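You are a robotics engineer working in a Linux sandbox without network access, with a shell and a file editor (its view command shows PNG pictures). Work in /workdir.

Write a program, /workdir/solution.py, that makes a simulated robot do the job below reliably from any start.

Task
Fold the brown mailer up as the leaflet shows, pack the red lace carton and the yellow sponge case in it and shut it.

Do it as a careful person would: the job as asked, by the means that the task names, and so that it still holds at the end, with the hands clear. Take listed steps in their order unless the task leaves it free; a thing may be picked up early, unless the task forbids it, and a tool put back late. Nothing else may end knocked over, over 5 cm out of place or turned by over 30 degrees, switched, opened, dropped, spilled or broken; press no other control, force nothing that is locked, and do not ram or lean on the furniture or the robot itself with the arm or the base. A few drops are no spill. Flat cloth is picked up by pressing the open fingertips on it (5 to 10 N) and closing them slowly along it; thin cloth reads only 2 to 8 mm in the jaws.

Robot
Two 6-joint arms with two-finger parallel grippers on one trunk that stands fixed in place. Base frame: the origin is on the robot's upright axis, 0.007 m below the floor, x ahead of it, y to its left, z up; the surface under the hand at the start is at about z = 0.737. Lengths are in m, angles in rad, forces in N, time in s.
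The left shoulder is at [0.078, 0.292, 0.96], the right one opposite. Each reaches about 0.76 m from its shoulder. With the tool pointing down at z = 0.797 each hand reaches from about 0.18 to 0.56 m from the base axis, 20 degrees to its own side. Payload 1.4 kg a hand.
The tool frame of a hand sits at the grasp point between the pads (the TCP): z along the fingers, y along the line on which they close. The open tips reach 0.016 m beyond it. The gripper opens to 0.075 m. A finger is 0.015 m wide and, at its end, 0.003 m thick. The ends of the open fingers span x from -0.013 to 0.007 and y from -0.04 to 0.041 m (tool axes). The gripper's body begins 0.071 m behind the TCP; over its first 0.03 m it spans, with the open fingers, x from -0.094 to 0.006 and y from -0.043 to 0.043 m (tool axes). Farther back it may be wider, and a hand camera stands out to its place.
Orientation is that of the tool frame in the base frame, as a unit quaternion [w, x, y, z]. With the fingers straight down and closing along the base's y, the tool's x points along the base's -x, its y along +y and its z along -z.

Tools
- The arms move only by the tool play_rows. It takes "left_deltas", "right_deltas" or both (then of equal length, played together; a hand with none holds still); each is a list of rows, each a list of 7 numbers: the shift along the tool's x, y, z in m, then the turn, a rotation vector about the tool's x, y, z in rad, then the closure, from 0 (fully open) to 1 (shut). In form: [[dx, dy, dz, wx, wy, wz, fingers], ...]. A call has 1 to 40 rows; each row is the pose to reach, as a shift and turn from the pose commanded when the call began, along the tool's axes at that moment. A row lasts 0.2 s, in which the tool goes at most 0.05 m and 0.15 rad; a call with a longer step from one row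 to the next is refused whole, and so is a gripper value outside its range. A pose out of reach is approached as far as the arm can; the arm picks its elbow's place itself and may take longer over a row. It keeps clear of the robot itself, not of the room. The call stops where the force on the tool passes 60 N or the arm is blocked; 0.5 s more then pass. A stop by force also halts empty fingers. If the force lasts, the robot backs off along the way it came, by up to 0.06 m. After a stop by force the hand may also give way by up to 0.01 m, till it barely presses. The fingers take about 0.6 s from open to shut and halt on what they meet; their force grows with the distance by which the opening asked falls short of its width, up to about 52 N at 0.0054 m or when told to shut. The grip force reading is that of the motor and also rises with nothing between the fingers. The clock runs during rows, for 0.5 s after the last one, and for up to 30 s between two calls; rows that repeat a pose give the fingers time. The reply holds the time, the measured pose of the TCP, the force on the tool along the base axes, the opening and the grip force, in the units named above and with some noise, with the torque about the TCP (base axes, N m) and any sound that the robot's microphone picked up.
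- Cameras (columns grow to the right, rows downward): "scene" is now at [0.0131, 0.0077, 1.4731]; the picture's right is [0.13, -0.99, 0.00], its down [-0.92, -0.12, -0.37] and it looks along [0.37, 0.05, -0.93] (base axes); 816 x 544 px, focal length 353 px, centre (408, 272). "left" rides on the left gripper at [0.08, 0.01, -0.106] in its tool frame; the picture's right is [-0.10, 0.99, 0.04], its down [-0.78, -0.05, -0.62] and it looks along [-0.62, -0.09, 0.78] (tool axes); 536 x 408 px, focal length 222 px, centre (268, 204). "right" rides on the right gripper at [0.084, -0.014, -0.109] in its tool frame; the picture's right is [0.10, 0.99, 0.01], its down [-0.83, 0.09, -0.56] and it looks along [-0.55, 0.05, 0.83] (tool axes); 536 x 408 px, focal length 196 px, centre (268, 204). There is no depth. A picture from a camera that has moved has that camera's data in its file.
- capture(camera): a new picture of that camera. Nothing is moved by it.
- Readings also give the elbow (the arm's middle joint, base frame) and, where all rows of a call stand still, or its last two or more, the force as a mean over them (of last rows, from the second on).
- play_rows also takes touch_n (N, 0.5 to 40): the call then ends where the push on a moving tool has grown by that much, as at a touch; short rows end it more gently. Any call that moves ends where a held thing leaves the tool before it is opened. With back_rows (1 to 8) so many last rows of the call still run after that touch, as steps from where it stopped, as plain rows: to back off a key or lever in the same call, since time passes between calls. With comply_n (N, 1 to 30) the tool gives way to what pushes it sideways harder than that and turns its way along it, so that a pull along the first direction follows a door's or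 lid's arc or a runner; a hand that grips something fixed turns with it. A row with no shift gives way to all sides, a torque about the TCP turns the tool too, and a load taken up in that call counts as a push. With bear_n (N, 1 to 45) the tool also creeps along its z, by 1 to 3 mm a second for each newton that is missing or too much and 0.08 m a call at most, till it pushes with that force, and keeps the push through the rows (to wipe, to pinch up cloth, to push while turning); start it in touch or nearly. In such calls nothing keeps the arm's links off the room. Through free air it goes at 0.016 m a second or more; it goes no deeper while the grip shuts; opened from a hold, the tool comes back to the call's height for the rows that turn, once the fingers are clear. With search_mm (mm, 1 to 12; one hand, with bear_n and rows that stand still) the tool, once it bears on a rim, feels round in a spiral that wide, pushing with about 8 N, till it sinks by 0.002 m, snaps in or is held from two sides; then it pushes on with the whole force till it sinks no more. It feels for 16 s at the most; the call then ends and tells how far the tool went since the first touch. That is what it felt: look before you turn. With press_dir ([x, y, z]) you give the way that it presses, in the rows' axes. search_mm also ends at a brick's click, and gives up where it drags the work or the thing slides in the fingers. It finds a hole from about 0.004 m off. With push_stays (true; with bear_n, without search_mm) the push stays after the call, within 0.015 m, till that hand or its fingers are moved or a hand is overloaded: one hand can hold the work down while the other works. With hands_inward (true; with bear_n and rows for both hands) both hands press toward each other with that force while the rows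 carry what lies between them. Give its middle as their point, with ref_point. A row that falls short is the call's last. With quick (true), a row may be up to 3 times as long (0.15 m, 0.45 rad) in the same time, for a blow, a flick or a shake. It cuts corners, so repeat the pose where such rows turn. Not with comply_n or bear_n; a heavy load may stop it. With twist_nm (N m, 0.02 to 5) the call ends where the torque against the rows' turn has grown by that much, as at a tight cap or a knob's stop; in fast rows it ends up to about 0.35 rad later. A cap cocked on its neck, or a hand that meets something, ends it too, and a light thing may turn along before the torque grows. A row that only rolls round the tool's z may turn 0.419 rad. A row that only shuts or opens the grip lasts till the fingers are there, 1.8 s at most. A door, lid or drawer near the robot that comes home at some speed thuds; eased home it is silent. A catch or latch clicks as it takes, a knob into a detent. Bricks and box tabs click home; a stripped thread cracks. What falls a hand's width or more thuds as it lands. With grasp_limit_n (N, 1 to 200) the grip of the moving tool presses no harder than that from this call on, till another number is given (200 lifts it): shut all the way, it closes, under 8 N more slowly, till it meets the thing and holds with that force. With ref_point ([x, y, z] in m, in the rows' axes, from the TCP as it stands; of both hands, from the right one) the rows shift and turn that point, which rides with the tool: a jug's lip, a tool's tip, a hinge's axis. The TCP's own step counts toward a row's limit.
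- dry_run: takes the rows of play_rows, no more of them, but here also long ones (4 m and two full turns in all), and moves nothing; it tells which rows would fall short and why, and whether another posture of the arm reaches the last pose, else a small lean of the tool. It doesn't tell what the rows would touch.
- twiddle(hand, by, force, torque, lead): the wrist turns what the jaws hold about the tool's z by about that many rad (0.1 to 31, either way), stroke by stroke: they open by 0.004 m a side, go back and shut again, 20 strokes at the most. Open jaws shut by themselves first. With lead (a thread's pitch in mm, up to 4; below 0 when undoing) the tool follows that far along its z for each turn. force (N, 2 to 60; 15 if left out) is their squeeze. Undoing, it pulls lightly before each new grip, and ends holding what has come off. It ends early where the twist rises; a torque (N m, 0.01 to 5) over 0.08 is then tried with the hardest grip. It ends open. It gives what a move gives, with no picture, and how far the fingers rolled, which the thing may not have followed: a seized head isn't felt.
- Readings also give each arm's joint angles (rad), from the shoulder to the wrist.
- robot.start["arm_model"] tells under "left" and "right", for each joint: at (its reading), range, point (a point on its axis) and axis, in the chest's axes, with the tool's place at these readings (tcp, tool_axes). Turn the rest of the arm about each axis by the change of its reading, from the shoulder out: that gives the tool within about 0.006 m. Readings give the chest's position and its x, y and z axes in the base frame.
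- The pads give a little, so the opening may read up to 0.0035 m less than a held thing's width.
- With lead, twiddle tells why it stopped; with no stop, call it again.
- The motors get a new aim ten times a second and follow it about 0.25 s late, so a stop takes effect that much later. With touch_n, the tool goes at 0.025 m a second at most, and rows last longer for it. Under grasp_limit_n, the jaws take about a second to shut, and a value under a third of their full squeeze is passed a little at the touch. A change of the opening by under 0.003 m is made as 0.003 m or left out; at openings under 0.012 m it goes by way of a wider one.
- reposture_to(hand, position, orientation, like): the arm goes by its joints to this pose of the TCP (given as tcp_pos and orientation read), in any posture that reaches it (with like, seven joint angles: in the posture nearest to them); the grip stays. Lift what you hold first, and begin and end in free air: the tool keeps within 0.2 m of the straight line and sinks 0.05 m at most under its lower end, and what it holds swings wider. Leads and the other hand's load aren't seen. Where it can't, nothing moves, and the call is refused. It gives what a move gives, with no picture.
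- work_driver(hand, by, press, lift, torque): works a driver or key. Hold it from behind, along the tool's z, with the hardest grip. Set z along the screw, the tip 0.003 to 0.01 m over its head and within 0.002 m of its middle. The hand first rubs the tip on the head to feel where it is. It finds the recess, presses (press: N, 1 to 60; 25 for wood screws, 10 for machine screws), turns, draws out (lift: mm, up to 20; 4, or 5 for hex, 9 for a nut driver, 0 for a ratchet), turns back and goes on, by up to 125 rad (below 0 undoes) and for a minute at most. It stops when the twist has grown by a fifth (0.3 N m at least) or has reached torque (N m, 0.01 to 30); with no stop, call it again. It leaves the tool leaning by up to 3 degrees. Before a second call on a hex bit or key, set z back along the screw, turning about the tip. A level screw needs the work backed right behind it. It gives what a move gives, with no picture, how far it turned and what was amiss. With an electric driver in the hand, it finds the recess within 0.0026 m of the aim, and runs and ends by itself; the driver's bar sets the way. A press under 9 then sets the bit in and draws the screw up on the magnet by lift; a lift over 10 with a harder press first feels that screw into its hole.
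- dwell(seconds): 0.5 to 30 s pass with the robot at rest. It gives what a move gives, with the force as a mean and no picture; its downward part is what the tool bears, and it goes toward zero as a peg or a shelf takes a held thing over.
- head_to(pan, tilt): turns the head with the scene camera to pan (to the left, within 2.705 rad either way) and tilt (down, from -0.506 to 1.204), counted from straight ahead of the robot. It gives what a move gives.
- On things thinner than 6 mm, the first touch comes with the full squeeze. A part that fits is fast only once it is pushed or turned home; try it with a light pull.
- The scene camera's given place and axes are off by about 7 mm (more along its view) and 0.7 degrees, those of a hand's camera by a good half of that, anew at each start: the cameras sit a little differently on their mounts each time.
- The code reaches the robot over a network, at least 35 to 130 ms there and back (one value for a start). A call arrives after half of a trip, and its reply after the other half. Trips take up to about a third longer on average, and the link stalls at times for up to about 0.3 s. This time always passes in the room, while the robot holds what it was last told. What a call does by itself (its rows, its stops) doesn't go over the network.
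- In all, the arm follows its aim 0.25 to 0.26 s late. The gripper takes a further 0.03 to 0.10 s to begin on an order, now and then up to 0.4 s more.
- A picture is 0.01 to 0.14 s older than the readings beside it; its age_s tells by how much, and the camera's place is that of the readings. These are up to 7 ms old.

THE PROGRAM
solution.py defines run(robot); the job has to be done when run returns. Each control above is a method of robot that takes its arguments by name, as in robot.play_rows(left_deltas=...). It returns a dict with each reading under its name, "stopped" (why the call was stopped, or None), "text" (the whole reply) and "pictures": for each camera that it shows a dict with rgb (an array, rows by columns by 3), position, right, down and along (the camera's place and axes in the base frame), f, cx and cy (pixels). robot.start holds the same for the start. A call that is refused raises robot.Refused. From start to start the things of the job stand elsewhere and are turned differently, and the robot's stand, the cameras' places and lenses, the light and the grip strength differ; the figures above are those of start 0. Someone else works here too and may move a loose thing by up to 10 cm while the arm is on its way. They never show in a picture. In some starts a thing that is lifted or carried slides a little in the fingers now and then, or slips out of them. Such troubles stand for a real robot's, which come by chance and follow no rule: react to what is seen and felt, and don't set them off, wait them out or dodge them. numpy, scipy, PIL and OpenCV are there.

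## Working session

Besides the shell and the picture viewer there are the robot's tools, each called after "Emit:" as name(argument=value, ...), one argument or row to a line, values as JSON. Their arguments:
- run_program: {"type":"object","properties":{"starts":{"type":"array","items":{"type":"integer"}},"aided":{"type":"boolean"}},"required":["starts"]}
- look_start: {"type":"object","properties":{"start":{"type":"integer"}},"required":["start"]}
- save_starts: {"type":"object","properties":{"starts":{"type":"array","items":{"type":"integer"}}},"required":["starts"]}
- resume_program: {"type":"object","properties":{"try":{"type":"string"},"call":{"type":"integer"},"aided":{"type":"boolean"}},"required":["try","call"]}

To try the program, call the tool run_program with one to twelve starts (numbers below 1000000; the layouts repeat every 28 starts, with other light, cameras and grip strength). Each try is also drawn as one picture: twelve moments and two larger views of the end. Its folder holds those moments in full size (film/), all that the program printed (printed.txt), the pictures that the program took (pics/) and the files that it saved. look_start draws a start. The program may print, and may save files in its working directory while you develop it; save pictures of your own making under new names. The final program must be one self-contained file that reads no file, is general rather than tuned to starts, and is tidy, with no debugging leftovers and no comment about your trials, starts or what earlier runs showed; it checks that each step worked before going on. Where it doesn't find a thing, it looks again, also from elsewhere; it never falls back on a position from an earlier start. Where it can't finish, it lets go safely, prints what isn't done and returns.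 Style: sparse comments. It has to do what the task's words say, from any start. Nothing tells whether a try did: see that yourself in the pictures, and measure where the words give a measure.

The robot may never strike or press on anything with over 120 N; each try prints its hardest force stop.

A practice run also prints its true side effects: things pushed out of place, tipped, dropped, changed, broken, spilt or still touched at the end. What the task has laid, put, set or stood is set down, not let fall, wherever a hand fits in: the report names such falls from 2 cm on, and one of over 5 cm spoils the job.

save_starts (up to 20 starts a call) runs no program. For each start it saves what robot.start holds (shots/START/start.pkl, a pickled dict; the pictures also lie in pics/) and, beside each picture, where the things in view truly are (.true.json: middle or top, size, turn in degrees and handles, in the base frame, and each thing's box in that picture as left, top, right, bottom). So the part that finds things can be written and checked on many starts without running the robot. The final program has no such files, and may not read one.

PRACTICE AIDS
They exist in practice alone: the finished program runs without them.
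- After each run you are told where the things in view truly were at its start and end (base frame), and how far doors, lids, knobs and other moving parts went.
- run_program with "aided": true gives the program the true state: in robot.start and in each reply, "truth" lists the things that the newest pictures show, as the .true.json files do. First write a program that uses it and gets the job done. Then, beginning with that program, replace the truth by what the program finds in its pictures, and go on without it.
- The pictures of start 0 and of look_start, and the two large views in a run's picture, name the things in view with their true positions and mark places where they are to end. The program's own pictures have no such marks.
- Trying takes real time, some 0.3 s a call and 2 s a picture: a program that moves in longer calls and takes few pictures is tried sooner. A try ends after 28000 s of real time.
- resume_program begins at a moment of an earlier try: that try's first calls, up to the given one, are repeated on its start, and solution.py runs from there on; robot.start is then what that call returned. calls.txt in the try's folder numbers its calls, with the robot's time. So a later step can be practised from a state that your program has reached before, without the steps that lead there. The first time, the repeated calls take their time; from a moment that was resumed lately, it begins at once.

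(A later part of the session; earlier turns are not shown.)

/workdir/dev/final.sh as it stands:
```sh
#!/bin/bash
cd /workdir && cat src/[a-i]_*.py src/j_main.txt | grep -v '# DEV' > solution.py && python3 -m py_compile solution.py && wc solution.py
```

```bash
cd /workdir; dev/final.sh; sed -n 1,620p solution.py
```

```text
 1475  8681 70985 solution.py
"""Folds the mailer, packs the carton and the case in it and shuts it.

Lengths are in mm; poses are 4x4 matrices. The box frame has its origin on the
table under the middle of the mailer's floor, X to the right, Y toward the lid.
"""
import re

import cv2
import numpy as np
from scipy.ndimage import map_coordinates
from scipy.optimize import least_squares
from scipy.spatial.transform import Rotation

HANDS = ("left", "right")
SIDE = {"left": -1, "right": 1}
OTHER = {"left": "right", "right": "left"}
MAX_OPENING = 75.0
ITEMS = {"carton": (46, 110, 18), "case": (48, 96, 18)}


class Failed(Exception):
    pass


def sind(a):
    return np.sin(np.radians(a))


def cosd(a):
    return np.cos(np.radians(a))


def unit(v):
    return v / np.maximum(np.linalg.norm(v, axis=-1, keepdims=True), 1e-9)


def rot(v):
    return cv2.Rodrigues(np.array(v, float))[0]


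def rotvec(R):
    return Rotation.from_matrix(R).as_rotvec()


def pose(p=(0, 0, 0), R=np.eye(3)):
    T = np.eye(4)
    T[:3, :3], T[:3, 3] = R, p
    return T


def inv(T):
    return pose(-T[:3, 3] @ T[:3, :3], T[:3, :3].T)


def apply(T, points):
    return np.asarray(points, float) @ T[:3, :3].T + T[:3, 3]


def planar(x, y, z, yaw):
    return pose((x, y, z), rot([0, 0, np.radians(yaw)]))


def nudged(T, twist):
    """T shifted and turned about its own origin, along the outer axes."""
    return pose(T[:3, 3] + twist[:3], rot(twist[3:]) @ T[:3, :3])


def between(A, B):
    return np.r_[B[:3, 3] - A[:3, 3], rotvec(B[:3, :3] @ A[:3, :3].T)]


# ---------------------------------------------------------------- the arms

WRIST_TO_TCP = np.array([44.0, 0, 166.2])
TIP = pose((0, 0, 16.0))
PALM = (6, 0, -82)
FINGER = np.array([(7, 36, 17), (7, 42, 17), (-13, 36, 17), (-55, 36, -71), (10, 36, -71), (10, 64, -71)])
JOINT_STIFFNESS = 1000 * np.array([270, 400, 400, 25, 18, 14])
JOINT_RANGE = np.array([[-2.583, 3.019], [-1.536, 2.059], [0.45, 3.054],
                        [-1.536, 1.536], [0.035, 3.107], [-2.059, 2.059]])


def joints_for(hand, T):
    """Joint angles for a TCP pose, with the arm stretched where it is too far."""
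    s, R = SIDE[hand], T[:3, :3]
    w = T[:3, 3] - R @ WRIST_TO_TCP - [60, -300 * s, 960]
    azimuth = np.arctan2(w[1], w[0])
    A = rot([0, 0, -azimuth]) @ R
    swing, pitch = -np.arcsin(A[1, 2]), np.arctan2(A[0, 2], A[2, 2]) % (2 * np.pi)
    B = rot([-swing, 0, 0]) @ rot([0, -pitch, 0]) @ A
    r = np.hypot(w[0], w[1]) - 20 - 74.1 * np.sin(pitch)
    z = w[2] - 74.1 * np.cos(pitch)
    upper, fore = 264.0, np.hypot(60, 245)
    c = (r * r + z * z - upper ** 2 - fore ** 2) / (2 * upper * fore)
    bend = np.arccos(np.clip(c, -1, 1))
    shoulder = np.arctan2(r, z) - np.arctan2(fore * np.sin(bend), upper + fore * np.cos(bend))
    elbow = bend + np.arctan2(60, 245)
    return np.array([s * azimuth, shoulder, elbow, pitch - shoulder - elbow,
                     np.pi / 2 + s * swing, s * np.arctan2(B[1, 0], B[0, 0])])


def joint_margin(q):
    return min((q - JOINT_RANGE[:, 0]).min(), (JOINT_RANGE[:, 1] - q).min())


def chain(hand, q):
    """The TCP pose, and a point on and the direction of each joint's axis."""
    s = SIDE[hand]
    R = rot([0, 0, s * q[0]])
    points = [np.array([60, -300.0 * s, 960])]
    axes = [np.array([0, 0, 1.0 * s])] + [R[:, 1]] * 3
    points.append(points[0] + 20 * R[:, 0])
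    for angle, link in zip(q[1:4], ([0, 0, 264], [-60, 0, 245], [0, 0, 74.1])):
        R = R @ rot([0, angle, 0])
        points.append(points[-1] + R @ link)
    axes.append(s * R[:, 0])
    R = R @ rot([s * (q[4] - np.pi / 2), 0, 0]) @ rot([0, 0, s * q[5]])
    axes.append(s * R[:, 2])
    return pose(points[-1] + R @ WRIST_TO_TCP, R), np.array(points + points[-1:]), np.array(axes)


def within_reach(hand, T):
    """The TCP pose itself or, near a joint's limit, one that leans a little about the fingertips."""
    q = joints_for(hand, T)
    if joint_margin(q) > 0.04:
        return T
    bounds = JOINT_RANGE.T + [[0.04], [-0.04]]
    fit = least_squares(lambda q: between(chain(hand, q)[0] @ TIP, T @ TIP) * [1, 1, 1, 20, 20, 20],
                        np.clip(q, *bounds), bounds=bounds)
    if np.linalg.norm(fit.fun) > 6:
        raise Failed(f"a pose is out of the {hand} arm's reach")
    return chain(hand, fit.x)[0]


def error_basis(hand, q):
    """Columns: what one standard deviation of each flaw of the arm does to the TCP."""
    T, points, axes = chain(hand, q)
    tcp, along = T[:3, 3], T[:3, 2]

    def turns(a, p):
        return np.hstack([np.cross(a, tcp - p), a])

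    def shifts(a):
        return np.hstack([a, 0 * a])

    centres = np.array([points[0], points[1:3].mean(0), points[2:4].mean(0), points[4],
                        points[4] + 10 * along, points[4] + 80 * along])
    weights = np.outer([0, 1.3, 0.85, 0.46, 0.35, 0.75], [0, 0, -9.81e-3])
    load = np.array([np.cross(centres[j:] - points[j], weights[j:]).sum(0) @ axes[j]
                     for j in range(6)])
    J = turns(axes, points)
    travel = q - [0.5, 0.6, 1.6, 0.8, 1.57, 0]
    return np.vstack([J * np.c_[[0.01, 0.01, 0.012, 0.03, 0.025, 0.03]],
                      (J * np.c_[load * [0, 0.0005, 0.002, 0.01, 0.03, 0]])[1:5],
                      J * np.c_[0.004 * travel],
                      0.01 * turns(np.eye(3)[:2], points[0]),
                      5 * shifts(np.eye(3)),
                      1.5 * shifts(unit(np.diff(points[1:5], axis=0)))]).T


ARM_FLAWS = 24


def give(hand, tip, force, contact=(0, 0, 0)):
    """The twist by which a command has to lie beyond the fingertips for the hand to push with a force."""
    _, points, axes = chain(hand, joints_for(hand, within_reach(hand, tip @ inv(TIP))))
    torques = np.cross(axes, apply(tip, contact) - points) @ force
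    return torques / JOINT_STIFFNESS @ np.hstack([np.cross(axes, tip[:3, 3] - points), axes])


# ---------------------------------------------------------------- the mailer

HALF_THICKNESS = 1.5


def mirrored(half):
    return half + [(-x, y) for x, y in reversed(half)]


def make_panels():
    """name: (parent, point on the crease, crease axis, outline in the flat blank)."""
    panels = {
        "floor": (None, (0, 0), (1, 0), mirrored([(108.3, 66.5), (108.3, -66.5)])),
        "front": ("floor", (0, -66.5), (-1, 0),
                  mirrored([(105, -66.5), (105, -129.5), (10, -129.5), (5, -121)])),
        "back": ("floor", (0, 66.5), (1, 0), mirrored([(105, 129.5), (105, 66.5)])),
        "lid": ("back", (0, 129.5), (1, 0), mirrored([(97, 259.2), (97, 129.5)])),
        "tuck": ("lid", (0, 259.2), (1, 0), mirrored([(75, 316), (87, 311), (92.5, 298), (93.2, 259.2)])),
    }
    ear = [(105, 127.2), (143, 124.3), (168, 111.3), (168, 74), (164, 70), (105, 70)]
    wing = [(97, 251.8), (151.9, 232.6), (151.8, 186.5), (143, 170), (134, 156), (125, 145.5),
            (116, 137.5), (107, 132.5), (97, 131.5)]
    for hand, s in SIDE.items():
        for name, parent, x, outline in (
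                ("front ear", "front", 105, [(x, -y) for x, y in reversed(ear)]),
                ("back ear", "back", 105, ear),
                ("wing", "lid", 97, wing),
                ("outer", "floor", 108.3, [(108.3, 68), (171.3, 68), (171.3, -68), (108.3, -68)]),
                ("top", hand + " outer", 171.3, [(171.3, 63.5), (178.1, 63.5), (178.1, -63.5), (171.3, -63.5)]),
                ("inner", hand + " top", 178.1, [(178.1, 63.5), (240, 60.5), (240, 48), (243, 46), (243, 24),
                                                 (240, 22), (240, -22), (243, -24), (243, -46), (240, -48),
                                                 (240, -60.5), (178.1, -63.5)])):
            panels[f"{hand} {name}"] = (parent, (s * x, 0), (0, -s), [(s * x, y) for x, y in outline][::s])
    return {name: (parent, np.array([*point, HALF_THICKNESS]), np.array([*axis, 0.0]),
                   np.array([(x, y, HALF_THICKNESS) for x, y in outline]))
            for name, (parent, point, axis, outline) in panels.items()}


PANELS = make_panels()
NAMES = list(PANELS)
CREASES = NAMES[1:]


def panel_poses(folds):
    poses = {None: np.eye(4)}
    for name, (parent, point, axis, _) in PANELS.items():
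        R = rot(axis * np.radians(folds.get(name, 0)))
        poses[name] = poses[parent] @ pose(point - R @ point, R)
    return np.array([poses[name] for name in NAMES])


def panel_pose(name, folds):
    return panel_poses(folds)[NAMES.index(name)]


def make_edge_samples(spacing=5):
    panel, points, tangents = [], [], []
    for i, name in enumerate(NAMES):
        outline = PANELS[name][3]
        for a, b in zip(outline, np.roll(outline, -1, 0)):
            length = np.linalg.norm(b - a)
            if length > 8:
                for u in np.linspace(3, length - 3, int(length / spacing)):
                    panel.append(i)
                    points.append(a + u * unit(b - a))
                    tangents.append(unit(b - a))
    return np.array(panel), np.array(points), np.array(tangents)


def hangs_on(name, crease):
    return name is not None and (name == crease or hangs_on(PANELS[name][0], crease))


EDGE_PANEL, EDGE_POINT, EDGE_TANGENT = make_edge_samples()
CARRIES = np.array([[hangs_on(name, crease) for crease in CREASES] for name in NAMES])


def in_polygon(outline, xy):
    a, b = outline[None, :, :2], np.roll(outline, -1, 0)[None, :, :2]
    x, y = xy[:, None, 0], xy[:, None, 1]
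    spans = (a[..., 1] > y) != (b[..., 1] > y)
    at = a[..., 0] + (y - a[..., 1]) * (b[..., 0] - a[..., 0]) / (b[..., 1] - a[..., 1] + 1e-12)
    return (spans & (x < at)).sum(1) % 2 == 1


def first_hit(poses, eye, points):
    """Distance along each ray from the eye through a point to the nearest panel, and that panel."""
    depth, which = np.full(len(points), np.inf), np.full(len(points), -1)
    rays = unit(points - eye)
    for i, (name, T) in enumerate(zip(NAMES, poses)):
        origin, d = apply(inv(T), eye), rays @ T[:3, :3]
        t = (HALF_THICKNESS - origin[2]) / (d[:, 2] + 1e-12)
        hit = (t > 0) & (t < depth) & in_polygon(PANELS[name][3], origin + t[:, None] * d)
        depth[hit], which[hit] = t[hit], i
    return depth, which


# ---------------------------------------------------------------- seeing

def camera_reading(picture):
    R = np.stack([picture[k] for k in ("right", "down", "along")], 1)
    return pose(1000 * np.array(picture["position"]), Rotation.from_matrix(R).as_matrix())


def sample(image, uv):
    return map_coordinates(image, [uv[..., 1], uv[..., 0]], order=1, mode="nearest")


def filled(shape, polygons):
    mask = np.zeros(shape, np.float32)
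    for corners in polygons:
        cv2.fillPoly(mask, [np.round(16 * np.clip(corners, -9999, 9999)).astype(np.int32)], 1, shift=4)
    return mask


class View:
    def __init__(self, camera, picture):
        self.camera, self.reading = camera, camera_reading(picture)
        self.f, self.centre = picture["f"], np.array([picture["cx"], picture["cy"]]) - 0.5
        self.rgb = np.asarray(picture["rgb"])
        self.size = np.array(self.rgb.shape[1::-1])
        self.red = cv2.GaussianBlur(self.rgb[..., 0].astype(np.float32), (0, 0), 0.6)
        logs = np.log(cv2.GaussianBlur(self.rgb.astype(np.float32), (0, 0), 0.8) + 3)
        self.warmth, self.blueness = logs[..., 0] - logs[..., 1], logs[..., 2] - logs[..., 1]

    def project(self, C, points):
        d = (points - C[:3, 3]) @ C[:3, :3]
        return self.centre + self.f * d[..., :2] / np.maximum(d[..., 2:], 1e-3)

    def shows(self, uv, margin=5):
        return ((uv > margin) & (uv < self.size - 1 - margin)).all(-1)


class Plan:
    """A square grid on the XY plane of a frame, as a camera at C sees it."""

    def __init__(self, view, C, frame, half, cell):
        self.frame, self.half, self.cell = frame, half, cell
        self.eye = apply(inv(frame), C[:3, 3])
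        X, Y = np.meshgrid(*[np.arange(-half, half + 1, cell)] * 2)
        self.points = apply(frame, np.stack([X, Y, 0 * X], -1))
        self.uv = np.clip(view.project(C, self.points), -9, 9999).astype(np.float32)

    def lay(self, image):
        return cv2.remap(image.astype(np.float32), self.uv, None, cv2.INTER_LINEAR)

    def cells(self, points):
        rays = apply(inv(self.frame), points) - self.eye
        return (self.eye[:2] - rays[:, :2] * self.eye[2] / rays[:, 2:] + self.half) / self.cell

    def cover(self, polygons):
        return filled(self.uv.shape[:2], map(self.cells, polygons))


class World:
    """One Gaussian belief about the flaws of arms and cameras, the mailer's place and its folds."""

    LENS = {"scene": np.arange(0, 6), "left": np.arange(6, 12), "right": np.arange(12, 18)}
    ARM = {"left": 18 + np.arange(ARM_FLAWS), "right": 18 + ARM_FLAWS + np.arange(ARM_FLAWS)}
    PLACE = 18 + 2 * ARM_FLAWS + np.arange(4)
    FOLD = PLACE[-1] + 1 + np.arange(len(CREASES))
    PLAY = FOLD[-1] + 1 + np.arange(6)

    def __init__(self, start):
        self.mount = {h: inv(tcp_reading(start, h)) @ camera_reading(start["pictures"][h]) for h in HANDS}
        self.x = np.zeros(self.PLAY[-1] + 1)
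        self.P = np.eye(len(self.x))
        self.reset(self.LENS["scene"], 0, [5, 5, 8, 0.008, 0.008, 0.008])
        for h in HANDS:
            self.reset(self.LENS[h], 0, [3, 3, 6, 0.005, 0.005, 0.005])
        self.reset(self.PLACE, [380, 0, 732, -90], [100, 100, 8, 30])
        self.reset(self.FOLD, 0, 0.05)
        self.hues, self.top = {}, None
        self.item_width, self.upturned = 0, False

    def reset(self, index, value, spread):
        self.x[index] = value
        self.P[index, :] = self.P[:, index] = 0
        self.P[index, index] = np.square(spread)

    def expect(self, crease, angle, spread):
        self.reset(self.FOLD[CREASES.index(crease)], angle, spread)

    def loosen(self, shift, turn):
        self.P[self.PLACE, self.PLACE] += np.square([shift, shift, 0, turn])
        self.P[self.FOLD, self.FOLD] += 1

    @property
    def box(self):
        return planar(*self.x[self.PLACE])

    @property
    def folds(self):
        return dict(zip(CREASES, self.x[self.FOLD]))

    def true_tcp(self, hand, T):
        return nudged(T, error_basis(hand, joints_for(hand, T)) @ self.x[self.ARM[hand]])

    def command_for(self, hand, wanted):
        T = wanted
        for _ in range(3):
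            T = nudged(T, between(self.true_tcp(hand, T), wanted))
        return within_reach(hand, T)

    def camera(self, view):
        """The camera's true pose, and its derivative (a twist about the lens) by the belief."""
        name, J = view.camera, np.zeros((6, len(self.x)))
        C = view.reading
        if name in HANDS:
            T = C @ inv(self.mount[name])
            J[:, self.ARM[name]] = error_basis(name, joints_for(name, T))
            J[:, self.PLAY] = np.eye(6)
            C = nudged(T, J @ self.x) @ self.mount[name]
            J[:3] += np.cross(J[3:].T, C[:3, 3] - T[:3, 3]).T
        e = self.x[self.LENS[name]]
        J[:, self.LENS[name]] = np.kron(np.eye(2), C[:3, :3])
        return C @ pose(e[:3], rot(e[3:])), J

    def outline(self, view, C):
        """Visible points of the mailer's silhouette: panel, place, pixel and outward normal."""
        poses = self.box @ panel_poses(self.folds)
        R, eye = poses[EDGE_PANEL, :3, :3], C[:3, 3]
        points = np.einsum("nij,nj->ni", R, EDGE_POINT) + poses[EDGE_PANEL, :3, 3]
        tangents = np.einsum("nij,nj->ni", R, EDGE_TANGENT)
        across = unit(np.cross(points - eye, tangents))
        across *= np.sign((across * np.cross(R[:, :, 2], tangents)).sum(1))[:, None]
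        points += HALF_THICKNESS * np.sign((across * R[:, :, 2]).sum(1))[:, None] * R[:, :, 2]
        uv = view.project(C, points)
        t = unit(view.project(C, points + tangents) - uv)
        normals = np.c_[-t[:, 1], t[:, 0]]
        gain = ((view.project(C, points + across) - uv) * normals).sum(1)
        normals *= np.sign(gain)[:, None]
        keep = view.shows(uv)
        for pixels in (1, 4):
            beside = points + across * pixels / np.maximum(abs(gain), 0.05)[:, None]
            keep[keep] = first_hit(poses, eye, beside[keep])[1] < 0
        return EDGE_PANEL[keep], points[keep], uv[keep], normals[keep]

    def slopes(self, view, C, J_camera, panel, points, normals):
        """How far each edge point moves across its edge in the picture, by the belief."""
        uv = view.project(C, points)
        g = np.stack([((view.project(C, points + 0.1 * e) - uv) * normals).sum(1) * 10 for e in np.eye(3)], 1)
        J = -np.hstack([g, np.cross(points - C[:3, 3], g)]) @ J_camera
        J[:, self.PLACE] = np.c_[g, np.radians(np.cross(points - self.box[:3, 3], g)[:, 2])]
        for k, T in enumerate((self.box @ panel_poses(self.folds))[1:]):
            _, point, axis, _ = PANELS[CREASES[k]]
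            moment = np.cross(points - apply(T, point), g) @ T[:3, :3] @ axis
            J[:, self.FOLD[k]] = np.radians(moment) * CARRIES[panel, k]
        return J

    def find_edges(self, view, uv, normals, reach):
        """Offset of the best step from card to table along each normal, and where there is one."""
        card, table, _ = self.hues[view.camera]
        steps = np.arange(-np.ceil(reach.max()) - 3, np.ceil(reach.max()) + 3.01, 0.5)
        line = uv[:, None] + normals[:, None] * steps[:, None]
        share = (sample(view.warmth, line) - table) / (card - table)
        red = sample(view.red, line)
        offsets = steps[6:-6]
        drop = red[:, 5:-7] - red[:, 7:-5]
        score = drop * (share[:, :-12] > 0.72) * (share[:, 12:] < 0.33) * (red[:, 2:-10] > 1.15 * red[:, 10:-2])
        score = score * np.maximum(1 - 0.5 * (offsets / reach[:, None]) ** 2, 0) * (abs(offsets) <= reach[:, None])
        best = score.argmax(1)
        near = np.maximum(drop, 0) ** 2 * (abs(offsets - offsets[best][:, None]) <= 1.5)
        return near @ offsets / (near.sum(1) + 1e-9), score.max(1) > 2

    def observe(self, view, rounds=9):
        """Fits the belief to a picture; gives the number of edge points that then agree."""
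        self.reset(self.PLAY, 0, [0.6, 0.6, 0.5, 0.002, 0.002, 0.002])
        x0, information = self.x.copy(), np.linalg.inv(self.P)
        for k in range(rounds):
            C, J_camera = self.camera(view)
            panel, points, uv, normals = self.outline(view, C)
            if len(uv) < 15:
                self.x = x0
                return 0
            J = self.slopes(view, C, J_camera, panel, points, normals)
            spread = np.sqrt(np.einsum("ni,ni->n", J @ self.P, J))
            reach = np.clip(3 * spread, 0, 40) * 0.65 ** max(k - 1, 0) + 2.5
            offset, found = self.find_edges(view, uv, normals, reach)
            scale = np.maximum(reach / 3.5, 0.8)
            weight = found / (1 + (offset / scale) ** 2) / 1.2 ** 2
            H = information + J.T @ (J * weight[:, None])
            self.x = self.x + np.linalg.solve(H, J.T @ (weight * offset) - information @ (self.x - x0))
        self.P = np.linalg.inv(H)
        agree = found & (abs(offset) < 1.5)
        return int(agree.sum())

    def surfaces(self, view):
        """Which pixels show card and which the table's top."""
        if view.camera not in self.hues:
            level = view.warmth - np.percentile(view.warmth[view.red > 25], 6)
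            return (level > 0.23) & (level < 0.75), level < 0.12
        card, table, blueness = self.hues[view.camera]
        share = (view.warmth - table) / (card - table)
        card = (share > 0.72) & (share < 1.7) & (abs(view.blueness - blueness + 0.07) < 0.24)
        return card & self.over_table(view), (share < 0.3) & self.past_fingers(view)

    def past_fingers(self, view):
        """Which pixels are not taken up by the camera's own open fingers."""
        if view.camera not in HANDS:
            return True
        corners = (view.project(self.mount[view.camera], FINGER * (1, s, 1)) for s in (-1, 1))
        return filled(view.red.shape, [cv2.convexHull(np.float32(uv))[:, 0] for uv in corners]) == 0

    def over_table(self, view):
        """Which pixels look toward the table's top."""
        if self.top is None:
            return True
        C, (plan, top) = self.camera(view)[0], self.top
        u, v = np.meshgrid(*map(np.arange, view.size))
        rays = np.c_[(np.c_[u.ravel(), v.ravel()] - view.centre) / view.f, np.ones(u.size)] @ C[:3, :3].T
        points = C[:3, 3] + rays * (plan.frame[2, 3] - C[2, 3]) / np.minimum(rays[:, 2:], -1e-3)
        return ((sample(top, plan.cells(points)) > 0) & (rays[:, 2] < 0)).reshape(u.shape)

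    def see_table(self, view):
        """Plans of the table's top: what shows of it, what the mailer covers, and all of it."""
        plan = self.plan(view, 560)
        cover = cv2.dilate(np.uint8(plan.cover(self.polygons())), np.ones((7, 7)))
        bare = cv2.morphologyEx(np.uint8(plan.lay(self.surfaces(view)[1]) > 0.3), cv2.MORPH_OPEN, np.ones((5, 5)))
        parts = cv2.connectedComponents(bare | np.uint8(cover & (plan.points[..., 0] > self.box[0, 3])))[1]
        hull = cv2.convexHull(cv2.findNonZero(bare * (parts == parts[len(parts) // 2, len(parts) // 2 + 5])))
        self.top = plan, cv2.fillPoly(0 * bare, [hull], 1)
        return bare, cover, *self.top

    def plan(self, view, half, cell=4, height=0):
        x, y, z, _ = self.x[self.PLACE]
        return Plan(view, self.camera(view)[0], pose((x, y, z + height)), half, cell)

    def polygons(self, change=0, folds=()):
        poses = planar(*self.x[self.PLACE] + change) @ panel_poses(dict(self.folds, **dict(folds)))
        return [apply(T, PANELS[name][3]) for name, T in zip(NAMES, poses)]

    def search(self, view, reach, turn, folds=()):
        """The change of place with which the mailer best covers the card in view, and how well."""
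        wide, near = self.plan(view, 440 + reach), self.plan(view, 440)
        card, table = (wide.lay(mask) for mask in self.surfaces(view))
        best = (-np.inf, None)
        for angle in range(-turn, turn + 1, 3):
            cover = near.cover(self.polygons([0, 0, 0, angle], folds))
            rim = cv2.dilate(cover, np.ones((15, 15))) - cover
            scores = cv2.matchTemplate(card - table, cover, cv2.TM_CCORR) - cv2.matchTemplate(card, rim, cv2.TM_CCORR)
            _, score, _, corner = cv2.minMaxLoc(scores / cover.sum())
            if score > best[0]:
                best = score, np.array([*(wide.cell * np.array(corner) - reach), 0, angle])
        return best

    def likeliest(self, view, guesses):
        """Which set of folds best covers the card in view; earlier ones win where it is close."""
        C, (card, table) = self.camera(view)[0], self.surfaces(view)
        scores = []
        for folds in guesses:
            cover = filled(card.shape, [view.project(C, corners) for corners in self.polygons(0, folds)]) > 0
            scores.append(int(card[cover].sum()) - int(table[cover].sum()) - 3 * len(scores) - 15 * bool(scores))
        return guesses[np.argmax(scores)]

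    def learn_hues(self, view, change):
        plan = self.plan(view, 600)
        cover = plan.cover(self.polygons(change))
        card, table = (plan.lay(mask) > 0.9 for mask in self.surfaces(view))
        card, table = card & (cover > 0), table & (cv2.dilate(cover, np.ones((15, 15))) > cover)
        warmth, blueness = plan.lay(view.warmth), plan.lay(view.blueness)
        self.hues[view.camera] = np.median(warmth[card]), np.median(warmth[table]), np.median(blueness[card])

    def free_place(self, view, wanted):
        """The place nearest to the wanted one to which the mailer can slide on free table."""
        place, poses = self.x[self.PLACE], panel_poses(self.folds)
        bare, cover, plan, top = self.see_table(view)
        free = np.uint8((bare >= top) | (cover > 0)
                        | (cv2.erode(top, np.ones((9, 9))) == 0) & (plan.points[..., 0] < place[0]))
        room, support = (plan.cell * cv2.distanceTransform(m, cv2.DIST_L2, 3).clip(0, 99) for m in (free, top))
        room = np.where(plan.points[..., 0] > place[0] + 200, np.minimum(room, support), room)
        edge = (np.einsum("nij,nj->ni", poses[EDGE_PANEL, :3, :3], EDGE_POINT) + poses[EDGE_PANEL, :3, 3])[::3]
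        edge[:, 2] = 0
        feet = np.array([(-90, -66, 0), (90, -66, 0)])

        def cost(goal):
            swept = np.vstack([apply(planar(*place + share * (goal - place)), edge) for share in (0.25, 0.5, 0.75, 1)])
            clearance = sample(room, plan.cells(swept)).min()
            ledge = sample(support, plan.cells(apply(planar(*goal), feet))).min()
            return (np.sum(((goal - wanted) / [20, 45, np.inf, 6]) ** 2)
                    + (max(25 - clearance, 0) / 3) ** 2 + (max(32 - ledge, 0) / 4) ** 2)

        return min((np.array([x, y, place[2], wanted[3] + turn]) for x in wanted[0] + np.arange(-64, 41, 8)
                    for y in wanted[1] + np.arange(-105, 106, 15) for turn in (-10, -5, 0, 5, 10)), key=cost)

    def find_item(self, view, item, frame, reach):
        """The item's frame, if it lies flat on the given frame's plane within reach of its origin."""
        card, table, blueness = self.hues[view.camera]
        share = (view.warmth - table) / (card - table)
        bright = (view.red > 1.45 * np.median(np.append(view.red[share < 0.2], 60))) & (share > 0.3)
        if item == "carton":
            colour = (share > 1.8) & (view.red > 30)
            mask = colour | (bright | (view.red > 240)) & (view.blueness > blueness + 0.1)
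        else:
            colour = (share < 1.8) & (view.blueness < blueness - 0.45)
            underside = (abs(share - 0.6) < 0.3) & (view.blueness > blueness + 0.15) & ~bright
            mask = colour | underside & self.past_fingers(view) if self.upturned else colour
        plan = Plan(view, self.camera(view)[0], frame @ pose((0, 0, 12)), reach + 70, 2)
        blobs, colour = np.uint8((plan.lay(mask) > 0.5) & (plan.points[..., 0] > 150)), plan.lay(colour)
        blobs = cv2.morphologyEx(blobs, cv2.MORPH_CLOSE, np.ones((5, 5)))
        blobs = cv2.morphologyEx(blobs, cv2.MORPH_OPEN, np.ones((5, 5)))
        best = (1, None)
        for blob in cv2.findContours(blobs, cv2.RETR_EXTERNAL, cv2.CHAIN_APPROX_SIMPLE)[0]:
            centre, size, turn = cv2.minAreaRect(blob)
            coloured = colour[filled(colour.shape, [blob[:, 0]]) > 0].mean()
            misfit = np.linalg.norm((np.sort(size) * plan.cell - ITEMS[item][:2] - 3) / [35, 28])
            misfit += (coloured < 0.03) + 0.5 * (item == "carton" and coloured > 0.55)
            if misfit < best[0] and cv2.contourArea(blob) > 0.65 * np.prod(size):
                self.item_width = min(size) * plan.cell
                best = misfit, frame @ planar(*(plan.cell * np.array(centre) - plan.half), 0,
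                                              turn + 90 * (size[0] > size[1]))
        return best[1]


# ---------------------------------------------------------------- moving

UPRIGHT = np.array([[0, -1, 0], [-1, 0, 0], [0, 0, -1.0]])
AHEAD = planar(0, 0, 0, -90)


def aim(spin=0, to_x=0, to_y=0):
    """Fingers down and camera at the front, spun about Z, then pointed toward X and Y (degrees)."""
    return rot(np.radians([to_y, -to_x, 0])) @ rot([0, 0, np.radians(spin)]) @ UPRIGHT


def sided(hand, T):
    return T if hand == "right" else np.diag([-1, 1, 1, 1]) @ T @ np.diag([1, -1, 1, 1])


def lean(degrees):
    """Leans a hand outward, about Y."""
    return rot([0, np.radians(degrees), 0])


def polar(radius, angle, behind=0):
    """A point in the XZ plane, that far behind a panel that stands at the angle."""
    return np.array([radius * cosd(angle) + behind * sind(angle), 0, radius * sind(angle) - behind * cosd(angle)])


def touching(point, normal, R):
    """Where the shut fingertips have to be to touch a face at a point."""
    x, y, _ = R.T
    return point + 3.5 * x + (7.5 * abs(x @ normal) + 3 * abs(y @ normal)) * normal


def shifted(waypoint, by):
    return np.add(waypoint[0], by), *waypoint[1:]


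def tcp_reading(reply, hand):
```

```bash
cd /workdir; sed -n 620,1060p solution.py
```

```text
def tcp_reading(reply, hand):
    w, x, y, z = reply[hand + "_orientation"]
    return pose(1000 * np.array(reply[hand + "_tcp_pos"]), Rotation.from_quat([x, y, z, w]).as_matrix())


class Arms:
    """Moves the true fingertips along waypoints: (position, orientation, opening)."""

    def __init__(self, robot, world):
        self.robot, self.world, self.reply = robot, world, robot.start
        self.command = {h: tcp_reading(robot.start, h) for h in HANDS}
        self.opening = {h: min(1000 * robot.start[h + "_width"], MAX_OPENING) for h in HANDS}
        self.heard, self.slipped = "", False

    def target(self, hand):
        return self.world.true_tcp(hand, self.command[hand]) @ TIP

    def tip(self, hand):
        return self.world.true_tcp(hand, tcp_reading(self.reply, hand)) @ TIP

    def width(self, hand):
        return 1000 * self.reply[hand + "_width"]

    def force(self, hand):
        return np.array(self.reply.get(hand + "_mean force", self.reply[hand + "_contact_force"]))

    def move(self, frame, paths, speed=150, settle=0, **options):
        """Both hands pass their n-th waypoints together; speed is in mm/s."""
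        tracks = {h: [(self.target(h), self.opening[h])] for h in paths}
        for i in range(max(map(len, paths.values()))):
            legs, count = {}, 1
            for h, path in paths.items():
                p, R, opening = path[min(i, len(path) - 1)]
                T, was = tracks[h][-1]
                twist = between(T, frame @ pose(p, R))
                legs[h] = T, twist, was, opening
                count = max(count, np.linalg.norm(twist[:3]) / (0.2 * speed),
                            np.linalg.norm(twist[3:]) / 0.13, abs(opening - was) / 25)
            count = int(np.ceil(count - 0.02))
            for h, (T, twist, was, opening) in legs.items():
                tracks[h] += [(nudged(T, twist * k / count), was + (opening - was) * k / count)
                              for k in range(1, count + 1)]
        rows = {h: [(self.world.command_for(h, T @ inv(TIP)), opening)
                    for T, opening in track[1:] + track[-1:] * settle] for h, track in tracks.items()}
        while any(rows.values()):
            rows = self.play(rows, options)

    def play(self, rows, options):
        """Plays as many rows as fit in a call and gives back those that are left."""
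        deltas = {}
        for h, track in rows.items():
            steps = [(inv(self.command[h]) @ T, opening) for T, opening in track[:40]]
            deltas[h + "_deltas"] = [np.r_[D[:3, 3] / 1000, rotvec(D[:3, :3]),
                                           np.clip(1 - opening / MAX_OPENING, 0, 1)].tolist()
                                     for D, opening in steps]
        self.reply = self.robot.play_rows(**deltas, **options)
        for h, track in rows.items():
            self.command[h], self.opening[h] = track[:40][-1]
        self.heard += "".join(re.findall(r"heard:.*", self.reply["text"]))
        stop = self.reply["stopped"]
        if not stop and "out of reach" not in self.reply["text"]:
            return {h: track[40:] for h, track in rows.items()}
        count = max(map(len, rows.values()))
        rows = {h: rows.get(h) or [(self.command[h], self.opening[h])] * count for h in HANDS}
        self.command = {h: tcp_reading(self.reply, h) for h in HANDS}
        if "left the tool" not in str(stop):
            raise Failed("a move fell short: " + str(stop or "out of reach"))
        self.slipped = True
        done = min(int(re.search(r"row (\d+)", stop)[1]), count) - 1
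        return {h: [(nudged(self.command[h], between(self.command[h], track[done][0]) / 2), track[done][1])]
                + track[done:] for h, track in rows.items()}


# ---------------------------------------------------------------- the job

REST = (215, -10, 110), aim(0, 0, 15)
HIGH = (190, 20, 205), aim(90, -50), 0
SIDE_VIEW = (170, -80, 180), aim(90, -40), MAX_OPENING
EAR_VIEW = (120, 50, 97), aim(110), MAX_OPENING
FRONT_RIM = (68, -67, 49), aim(90, -48)
PACKING_SLANT = 30
FEW_EDGES = 24
STOPPING_FORCE = 60
SQUEEZE = {"carton": 0.5, "case": 4.0}
BACK = 91
TILT = panel_pose("right outer", {"right outer": -7})


def ear_distance(hand, box):
    return np.linalg.norm(apply(box, (170 * SIDE[hand], 90, 0))[:2] - (60, -300 * SIDE[hand]))


def ear_slant(hand, box):
    """How far a hand has to point ahead to work on its back ear."""
    return np.interp(ear_distance(hand, box), (200, 380, 430, 520), (-20, 11, 14, 30))


def astride(lid, tuck, gap=0, radius=41, ahead=0):
    """The waypoint with one fingertip on the tuck and the other on the lid, or that far off it."""
    to_y = np.clip(lid - 28, ahead, 41)
    R = rot([np.radians(to_y), 0, 0]) @ aim(90, -30)
    opening = min((radius * sind(tuck) + HALF_THICKNESS * (1 - cosd(tuck)) + gap) / cosd(lid - to_y), MAX_OPENING)
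    point = apply(panel_pose("tuck", {"back": BACK, "lid": lid, "tuck": tuck}), (-68, 259.2 + radius, 0))
    return point - opening / 2 * R[:, 1] - 4 * R[:, 0], R, opening


def best_grasp(hand, place, box):
    """The slant and fingertip pose with which an arm best reaches an item, clear of the stand and the mailer."""
    def merit(option):
        slant, T = option
        margin = min(joint_margin(joints_for(hand, pose((0, 0, z)) @ T @ inv(TIP))) for z in (0, 85))
        bulk = apply(T, [(84, 0, -125), (-70, 0, -100)])
        room = bulk[:, 0].min() - 205
        if abs((inv(box) @ T)[0, 3]) > 110:
            room = min(room, abs(apply(inv(box), bulk)[:, 0]).min() - 175)
        spin = (SIDE[hand] * np.degrees(np.arctan2(T[0, 1], -T[1, 1])) + 300) % 360 - 120
        return min(margin, room / 150 + 0.15, 0.15) - abs(spin - 45) / 5000 - abs(slant - PACKING_SLANT) / 600

    return max(((slant, place @ planar(0, 0, 8, turn) @ pose(R=aim(0, 0, slant)))
                for turn in (0, 180) for slant in (PACKING_SLANT, 45, 10, -10, -30)), key=merit)


class Job:
    def __init__(self, robot):
        self.robot = robot
        self.world = World(robot.start)
        self.arms = Arms(robot, self.world)
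        self.lead = self.holder = self.trouble = None
        self.failures, self.lost, self.tuck = 0, False, 52

    @property
    def near(self):
        """The hand on whose side the mailer lies."""
        return "left" if apply(self.world.box, (0, 100, 0))[1] > 0 else "right"

    def view(self, camera):
        reply = self.robot.capture(camera=camera)
        return View(camera, reply["pictures"][camera])

    def go(self, hands, path, speed=150, settle=0, **options):
        self.go_both({h: path for h in ([hands] if hands in HANDS else hands)}, speed, settle, **options)

    def go_both(self, paths, speed=150, settle=0, **options):
        """Waypoints are written for the right hand and may end in a force to push with."""
        box, tracks = self.world.box, {}
        for hand, path in paths.items():
            for p, R, opening, *push in path:
                T = box @ sided(hand, pose(p, R))
                if push:
                    force = box[:3, :3] @ (push[0] * np.array([SIDE[hand], 1, 1]))
                    T = nudged(T, give(hand, T, force, *push[1:]))
                tracks.setdefault(hand, []).append((T[:3, 3], T[:3, :3], opening))
        self.arms.move(np.eye(4), tracks, speed, settle, **options)

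    def tip(self, hand):
        return sided(hand, inv(self.world.box) @ self.arms.tip(hand))

    def target(self, hand):
        return sided(hand, inv(self.world.box) @ self.arms.target(hand))

    def park(self, *hands):
        self.arms.move(AHEAD, {h: [((SIDE[h] * 400, 300, 930), aim(), 0)] for h in hands}, 220)

    def straight(self, hand, p, R):
        """The waypoint that stays where it would be if the mailer lay straight."""
        turn = rot([0, 0, SIDE[hand] * np.radians(-90 - self.world.x[self.world.PLACE][3])])
        return turn @ p, turn @ R

    def leave(self, *hands):
        def way_out(hand):
            T = self.tip(hand)
            (x, y, z), R, opening = T[:3, 3], T[:3, :3], self.arms.opening[hand]
            aside = [((REST[0][0], y, z), R, opening)] if z > 115 and x < 190 else []
            rest = self.straight(hand, *REST)
            return [((x, y, max(z, 100)), R, opening), *aside, (*rest, opening), (*rest, 0)]

        self.go_both({h: way_out(h) for h in hands})

    def survey(self, expected=(), others=(), camera="scene", reach=120):
        """Finds the mailer again; folds that were worked on are as expected or like one of the others."""
        world, view = self.world, self.view(camera)
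        guesses, changes = [dict(expected, **folds) for folds in [{}, *others]], {(0, 0, 0, 0)}
        world.loosen(5, 2)
        if camera == "scene":
            for folds in (expected, world.likeliest(view, guesses)):
                change = world.search(view, reach, reach // 4, folds)[1]
                changes.add(tuple(change * (abs(change) > [8, 8, 1, 4]).any()))
        fits = [(FEW_EDGES, world.x, world.P)]
        for change in changes:
            world.x, world.P = map(np.copy, fits[0][1:])
            world.x[world.PLACE] += change
            for name, angle in world.likeliest(view, guesses).items():
                world.expect(name, angle, 6)
            fits.append((world.observe(view), world.x, world.P))
        count, world.x, world.P = max(fits, key=lambda fit: fit[0])
        self.lost = count == FEW_EDGES
        if self.lost:
            raise Failed("the mailer is not seen where it should be")
        return world.folds

    def measure(self, crease, expected, camera="scene", top=110):
        angles = sorted(range(0, top + 1, 10), key=lambda a: abs(a - expected))
        return self.survey({crease: expected}, [{crease: a} for a in angles], camera)[crease]

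    def find_blank(self):
        world = self.world
        self.park(*HANDS)
        for pan, tilt in ((None, None), (0, 1.1), (0.5, 1.1), (-0.5, 1.1)):
            if tilt:
                self.robot.head_to(pan=pan, tilt=tilt)
            view = self.view("scene")
            fit, change = world.search(view, 240, 72)
            if fit > 0.55:
                world.learn_hues(view, change)
                world.reset(world.PLACE, world.x[world.PLACE] + change, [30, 30, 8, 5])
                if world.observe(view) > 120:
                    world.see_table(view)
                    return
        raise Failed("the flat mailer is not in view")

    def calibrate(self):
        """Pictures of the blank from several postures tell where the hands truly are."""
        world = self.world
        frame = planar(*world.x[world.PLACE][:3], -90)
        stations = [(130, -30, 170, 0, 0, 10), (150, 0, 70, 0, 0, 0), (130, 0, 70, -75, -25, 0),
                    (130, 130, 80, 0, 0, 35), (150, 20, 90, 45, -35, 0)]
        for dx, dy, dz, spin, to_x, to_y in stations:
            self.arms.move(frame, {h: [((s * dx, dy, dz), aim(s * spin, s * to_x, to_y), 0)]
                                   for h, s in SIDE.items()}, 200, settle=2)
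            for h in HANDS:
                view = self.view(h)
                if h not in world.hues:
                    world.learn_hues(view, world.search(view, 60, 9)[1])
                world.observe(view)
        self.leave(*HANDS)
        self.lead = min(HANDS, key=lambda h: ear_distance(h, world.box))

    def press(self, hand, xy, R, height=100, force=(0, 0, -25)):
        self.go(hand, [((*xy, height), R, 0), ((*xy, 12), R, 0)])
        self.go(hand, [((*xy, -4), R, 0), ((*xy, 0), R, 0, force)], 40)

    def pry(self, hand, push):
        """Lifts a flat back ear by the friction of one pad on its edge, until its crease takes a set."""
        R = lean(5) @ aim(0, 0, ear_slant(hand, self.world.box))
        to_centre = MAX_OPENING / 2 * R[:, 1]

        def pad(radius, angle, z, force=(0, 0, 0)):
            return polar(radius, angle) + (105, 92, z) + to_centre, R, MAX_OPENING, force

        self.go(hand, [pad(70, 0, 90), pad(70, 0, 12)])
        self.go(hand, [pad(70, 0, -3), pad(70, 0, -3, (0, 0, -10))], 40)
        table = (self.tip(hand)[:3, 3] - to_centre)[2]
        self.go(hand, [pad(70, 0, table, (0, 0, -4)), pad(60, 0, table, (-push, 0, -6))], 50)
        self.go(hand, [pad(60, 0, table, (-push, 0, 2))], 6)
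        self.go(hand, [pad(60, a, table, polar(-push, a)) for a in np.linspace(5, 52, 9)], 20, 8)
        self.go(hand, [pad(62, 40, table), pad(80, 35, 0), pad(80, 35, 30)], 60)

    def fold_back_ear(self, hand):
        ear, slant = hand + " back ear", ear_slant(hand, self.world.box)
        angle = self.measure(ear, self.world.folds[ear])
        p, R = self.straight(OTHER[hand], (30, 30, 0), aim(0, -20, 10))
        self.press(OTHER[hand], p[:2], R)
        for push in (9, 12, 15):
            if angle < 12:
                self.pry(hand, push)
                self.go(hand, [((205, 60, 60), aim(20 + min(slant, 0), 0, slant + 15), MAX_OPENING)])
                angle = self.measure(ear, 20, hand, 60)
        if angle < 12:
            raise Failed(f"the {ear} does not come off the table")
        self.crease(hand, planar(105, 88, 0, 0), aim(min(slant, 0), 0, slant), (30, 25), 0, 25)
        self.leave(*HANDS)
        if self.measure(ear, 87) < 70:
            raise Failed(f"the {ear} does not stand")

    def pinch_back_ear(self, hand, wall, to_y):
        """Gives the hand's waypoint as a function of the back wall's angle and the mailer's tipping."""
        grip = inv(panel_pose("back", {"back": wall}))[:3, :3] @ aim(0, 0, to_y)

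        def holding(angle, tipping=np.eye(4), opening=0, above=0):
            T = tipping @ panel_pose("back", {"back": angle}) @ pose((105, 102, 36), grip) @ pose((0, 0, -above))
            return T[:3, 3], T[:3, :3], opening

        p, R, _ = holding(wall, above=45)
        self.go(hand, [(p + (0, -15, 25), aim(0, 0, to_y + 8), 40), (p, R, 40), holding(wall, opening=40)], 120)
        self.go(hand, [holding(wall)], settle=2)
        self.check_grip(hand, "back ear")
        return holding

    def check_grip(self, hand, part):
        if self.arms.width(hand) < 0.9:
            raise Failed(f"the {hand} hand does not hold the {part}")

    def square_up(self):
        """Carries the mailer by a standing ear to where both hands work best."""
        world = self.world
        if self.failures and world.folds["back"] < 10 and self.measure(self.lead + " back ear", 87) < 75:
            self.fold_back_ear(self.lead)
        self.park(*HANDS)
        self.survey()
        goal = world.free_place(self.view("scene"), np.array([385, 0, 0, -90]))
        self.leave(*HANDS)
        for _ in range(3):
            start, wall = world.x[world.PLACE].copy(), world.folds["back"]
            way = (goal - start) * (1, 1, 0, 1)
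            if (abs(way) < [8, 20, 1, 3]).all():
                return
            slant = max(ear_slant(self.lead, planar(*place)) for place in (start, goal))
            holding = self.pinch_back_ear(self.lead, wall, slant + 5 - wall / 5)
            shifts = [inv(world.box) @ planar(*start + share * way + (0, 0, 2, 0)) for share in np.linspace(0, 1, 6)]
            mirror = np.diag([SIDE[self.lead], 1, 1, 1])
            self.go(self.lead, [holding(wall, mirror @ shift @ mirror) for shift in shifts], 50, 2)
            world.x[world.PLACE] += way
            self.go(self.lead, [holding(wall), holding(wall, opening=40), holding(wall, opening=40, above=55)], 70)
            self.leave(self.lead)
            self.survey()

    def start_walls(self):
        """Tips the floor up from the held front wall, then lowers it from the back wall."""
        def tipped(angle):
            return panel_pose("front", {"front": -angle})

        def slant_and_top(wall):
            to_y = np.interp(self.world.box[0, 3] - 0.7 * wall * (self.world.box[0, 3] > 370),
                             (315, 340, 385, 420), (-12, 0, 3, 12))
            return to_y, min(wall + 53 - max(to_y, 0), 88)

        hand, wall = self.near, self.measure("back", self.world.folds["back"], top=60)
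        R = aim(90, -25)
        self.press(OTHER[hand], (70, -82), R)
        to_y, top = slant_and_top(wall)
        holding = self.pinch_back_ear(hand, wall, to_y)
        self.go(hand, [holding(wall, tipped(a)) for a in np.linspace(9, 54, 6)], 70, 25)
        self.check_grip(hand, "back ear")
        self.go(OTHER[hand], [((70, -82, 35), R, 0)])
        self.go(hand, [holding(top + (wall - top) * a / 54, tipped(a)) for a in np.linspace(45, 0, 6)], 70)
        self.press(OTHER[hand], (80, -40), R, 35)
        self.world.expect("front", 26, 6)
        for left in range(5, -1, -1):
            rest = 0.57 * (top - 14)
            self.go(hand, [holding((top + rest) / 2), holding(rest), holding(rest, opening=40),
                           holding(rest, opening=40, above=55)], 70)
            wall = self.measure("back", rest, top=60)
            if wall > 45 or top > 84 or not left:
                break
            to_y, top = slant_and_top(wall)
            holding = self.raise_back(hand, wall, top, to_y)
        self.leave(*HANDS)
        if wall < 28:
            raise Failed("the back wall took no set")

    def crease(self, hand, hinge, grip, tilts, push, dwell):
        """Gets under a pried panel and bends it over."""
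        def finger(point, angle, push=0):
            R = hinge[:3, :3] @ lean(np.interp(angle, (20, 70), tilts)) @ grip
            return apply(hinge, point), R, 0, hinge[:3, :3] @ polar(0, angle, -push * min(angle / 60, 1))

        angles = np.linspace(75, 148, 6)
        self.go(hand, [finger((78, 0, 60), 0), finger((75, 0, 5), 0)], 100)
        self.go(hand, [finger(polar(63, a) - (3, 0, 15), a, push * (a > 20)) for a in (18.5, 30, 45, 60, 75)], 40)
        self.go(hand, [finger(polar(48, a, 2), a, push) for a in angles], 40, dwell)
        self.go(hand, [finger(polar(48, a, 2), a) for a in angles[-2::-1]] + [finger((40, 0, 90), 50)], 100)

    def see_front(self):
        """Bending the front wall over leaves its ears standing forward."""
        ears = [h + " front ear" for h in HANDS]
        guesses = [dict.fromkeys(ears, -25 * (a > 65)) | {"front": a} for a in (87, 75, *range(60, -1, -10))]
        return self.survey(guesses[0], guesses[1:])["front"]

    def fold_front(self):
        if self.failures and self.see_front() < 12:
            self.start_walls()
        self.square_up()
        hand = OTHER[self.near]
        self.go(hand, [((120, -110, 90), aim(90, -20, 0), 0), ((80, -130, 70), aim(90, -20, 0), 0)])
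        self.press(OTHER[hand], (20, 28), aim(15, -10, 13), force=(0, -7, -33))
        self.crease(hand, planar(60, -66.5, 0, -90), aim(180, 0, -20), (5, 30), 5.5, 75)
        self.leave(hand)
        self.leave(OTHER[hand])
        if self.see_front() < 60:
            raise Failed("the front wall does not stand")

    def front_ears_out(self):
        """The angles of those that are not turned in. Seen from behind, they stand against the table."""
        self.survey()
        angles = {}
        for hand in HANDS:
            self.go(hand, [EAR_VIEW], settle=1)
            ear = hand + " front ear"
            guesses = [{ear: a, "front": wall} for a in (85, 30, 0, -25) for wall in (87, 75)]
            angles[hand] = self.world.likeliest(self.view(hand), guesses)[ear]
            self.leave(hand)
        return {hand: angle for hand, angle in angles.items() if angle < 55}

    def turn_front_ears(self):
        def holding(angle, opening=0, above=0):
            T = panel_pose("right front ear", {"front": 87, "right front ear": angle})
            T = T @ pose((140, -103 - above, 1.5), rot([np.pi / 2, 0, 0]) @ aim(-90, -8))
            return T[:3, 3], T[:3, :3], opening

        out = self.front_ears_out() if self.failures else dict.fromkeys(HANDS, -20)
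        if not out:
            return
        start = {h: max(angle, 10) for h, angle in out.items()}
        self.go_both({h: [(holding(out[h], above=z)[0], holding(a)[1], MAX_OPENING) for z in (70, 0)]
                      for h, a in start.items()}, 120)
        self.go_both({h: [holding(a, 40), holding(a)] for h, a in start.items()}, 60, 2)
        for hand in out:
            self.check_grip(hand, "front ear")
            self.world.expect(hand + " front ear", 85, 6)
        for hand in out:
            self.go(hand, [holding(a) for a in np.linspace(start[hand], 149, 11)[1:]], 60, 20)
            self.go(hand, [holding(a) for a in (125, 100, 74)], 100)
        self.go(list(out), [holding(90), holding(86, 40), holding(85, 40, 70)], 100)
        self.leave(*HANDS)
        if self.front_ears_out():
            raise Failed("the front ears did not stay turned in")

    def raise_back(self, hand, wall, top, to_y):
        holding = self.pinch_back_ear(hand, wall, to_y)
        self.go(hand, [holding(a) for a in np.linspace(wall, top, 6)[1:]], 70, 15)
        return holding

    def roll_side(self, hand, holding):
        """The other hand holds the mailer; it tilts it to let a finger under a flap that lies flat."""
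        def fingers(point, tilt, opening=0, to_y=30):
            R = lean(tilt) @ aim(0, 0, to_y)
            return point + (0, 8, 0) - opening / 2 * R[:, 1], R, opening

        def rising(angle, out=0):
            return fingers(polar(130, angle) + (101 + out, 0, np.interp(angle, (15, 55), (-17, -11))),
                           35, 0, np.interp(angle, (15, 50), (10, 30)))

        def over(angle, outer=90, gap=0):
            """One finger lies on the inner wall; once that is level, the other closes on the outer wall."""
            tilt = np.interp(angle, (180, 210, 240, 270), (30, 25, 15, 0))
            point = polar(63, outer) + polar(6.8, (outer + angle) / 2) + polar(45, angle, 2 + gap) + (108.3, 0, 1.5)
            span = (point - (110, 0, 0)) @ polar(1, outer + 90) / sind(outer + tilt) + gap
            return fingers(point, tilt, MAX_OPENING if angle < 170 else min(span, MAX_OPENING))

        holder, folds = OTHER[hand], self.world.folds
        outer, bend = min(folds[hand + " outer"], 90), folds[hand + " top"] + folds[hand + " inner"]
```

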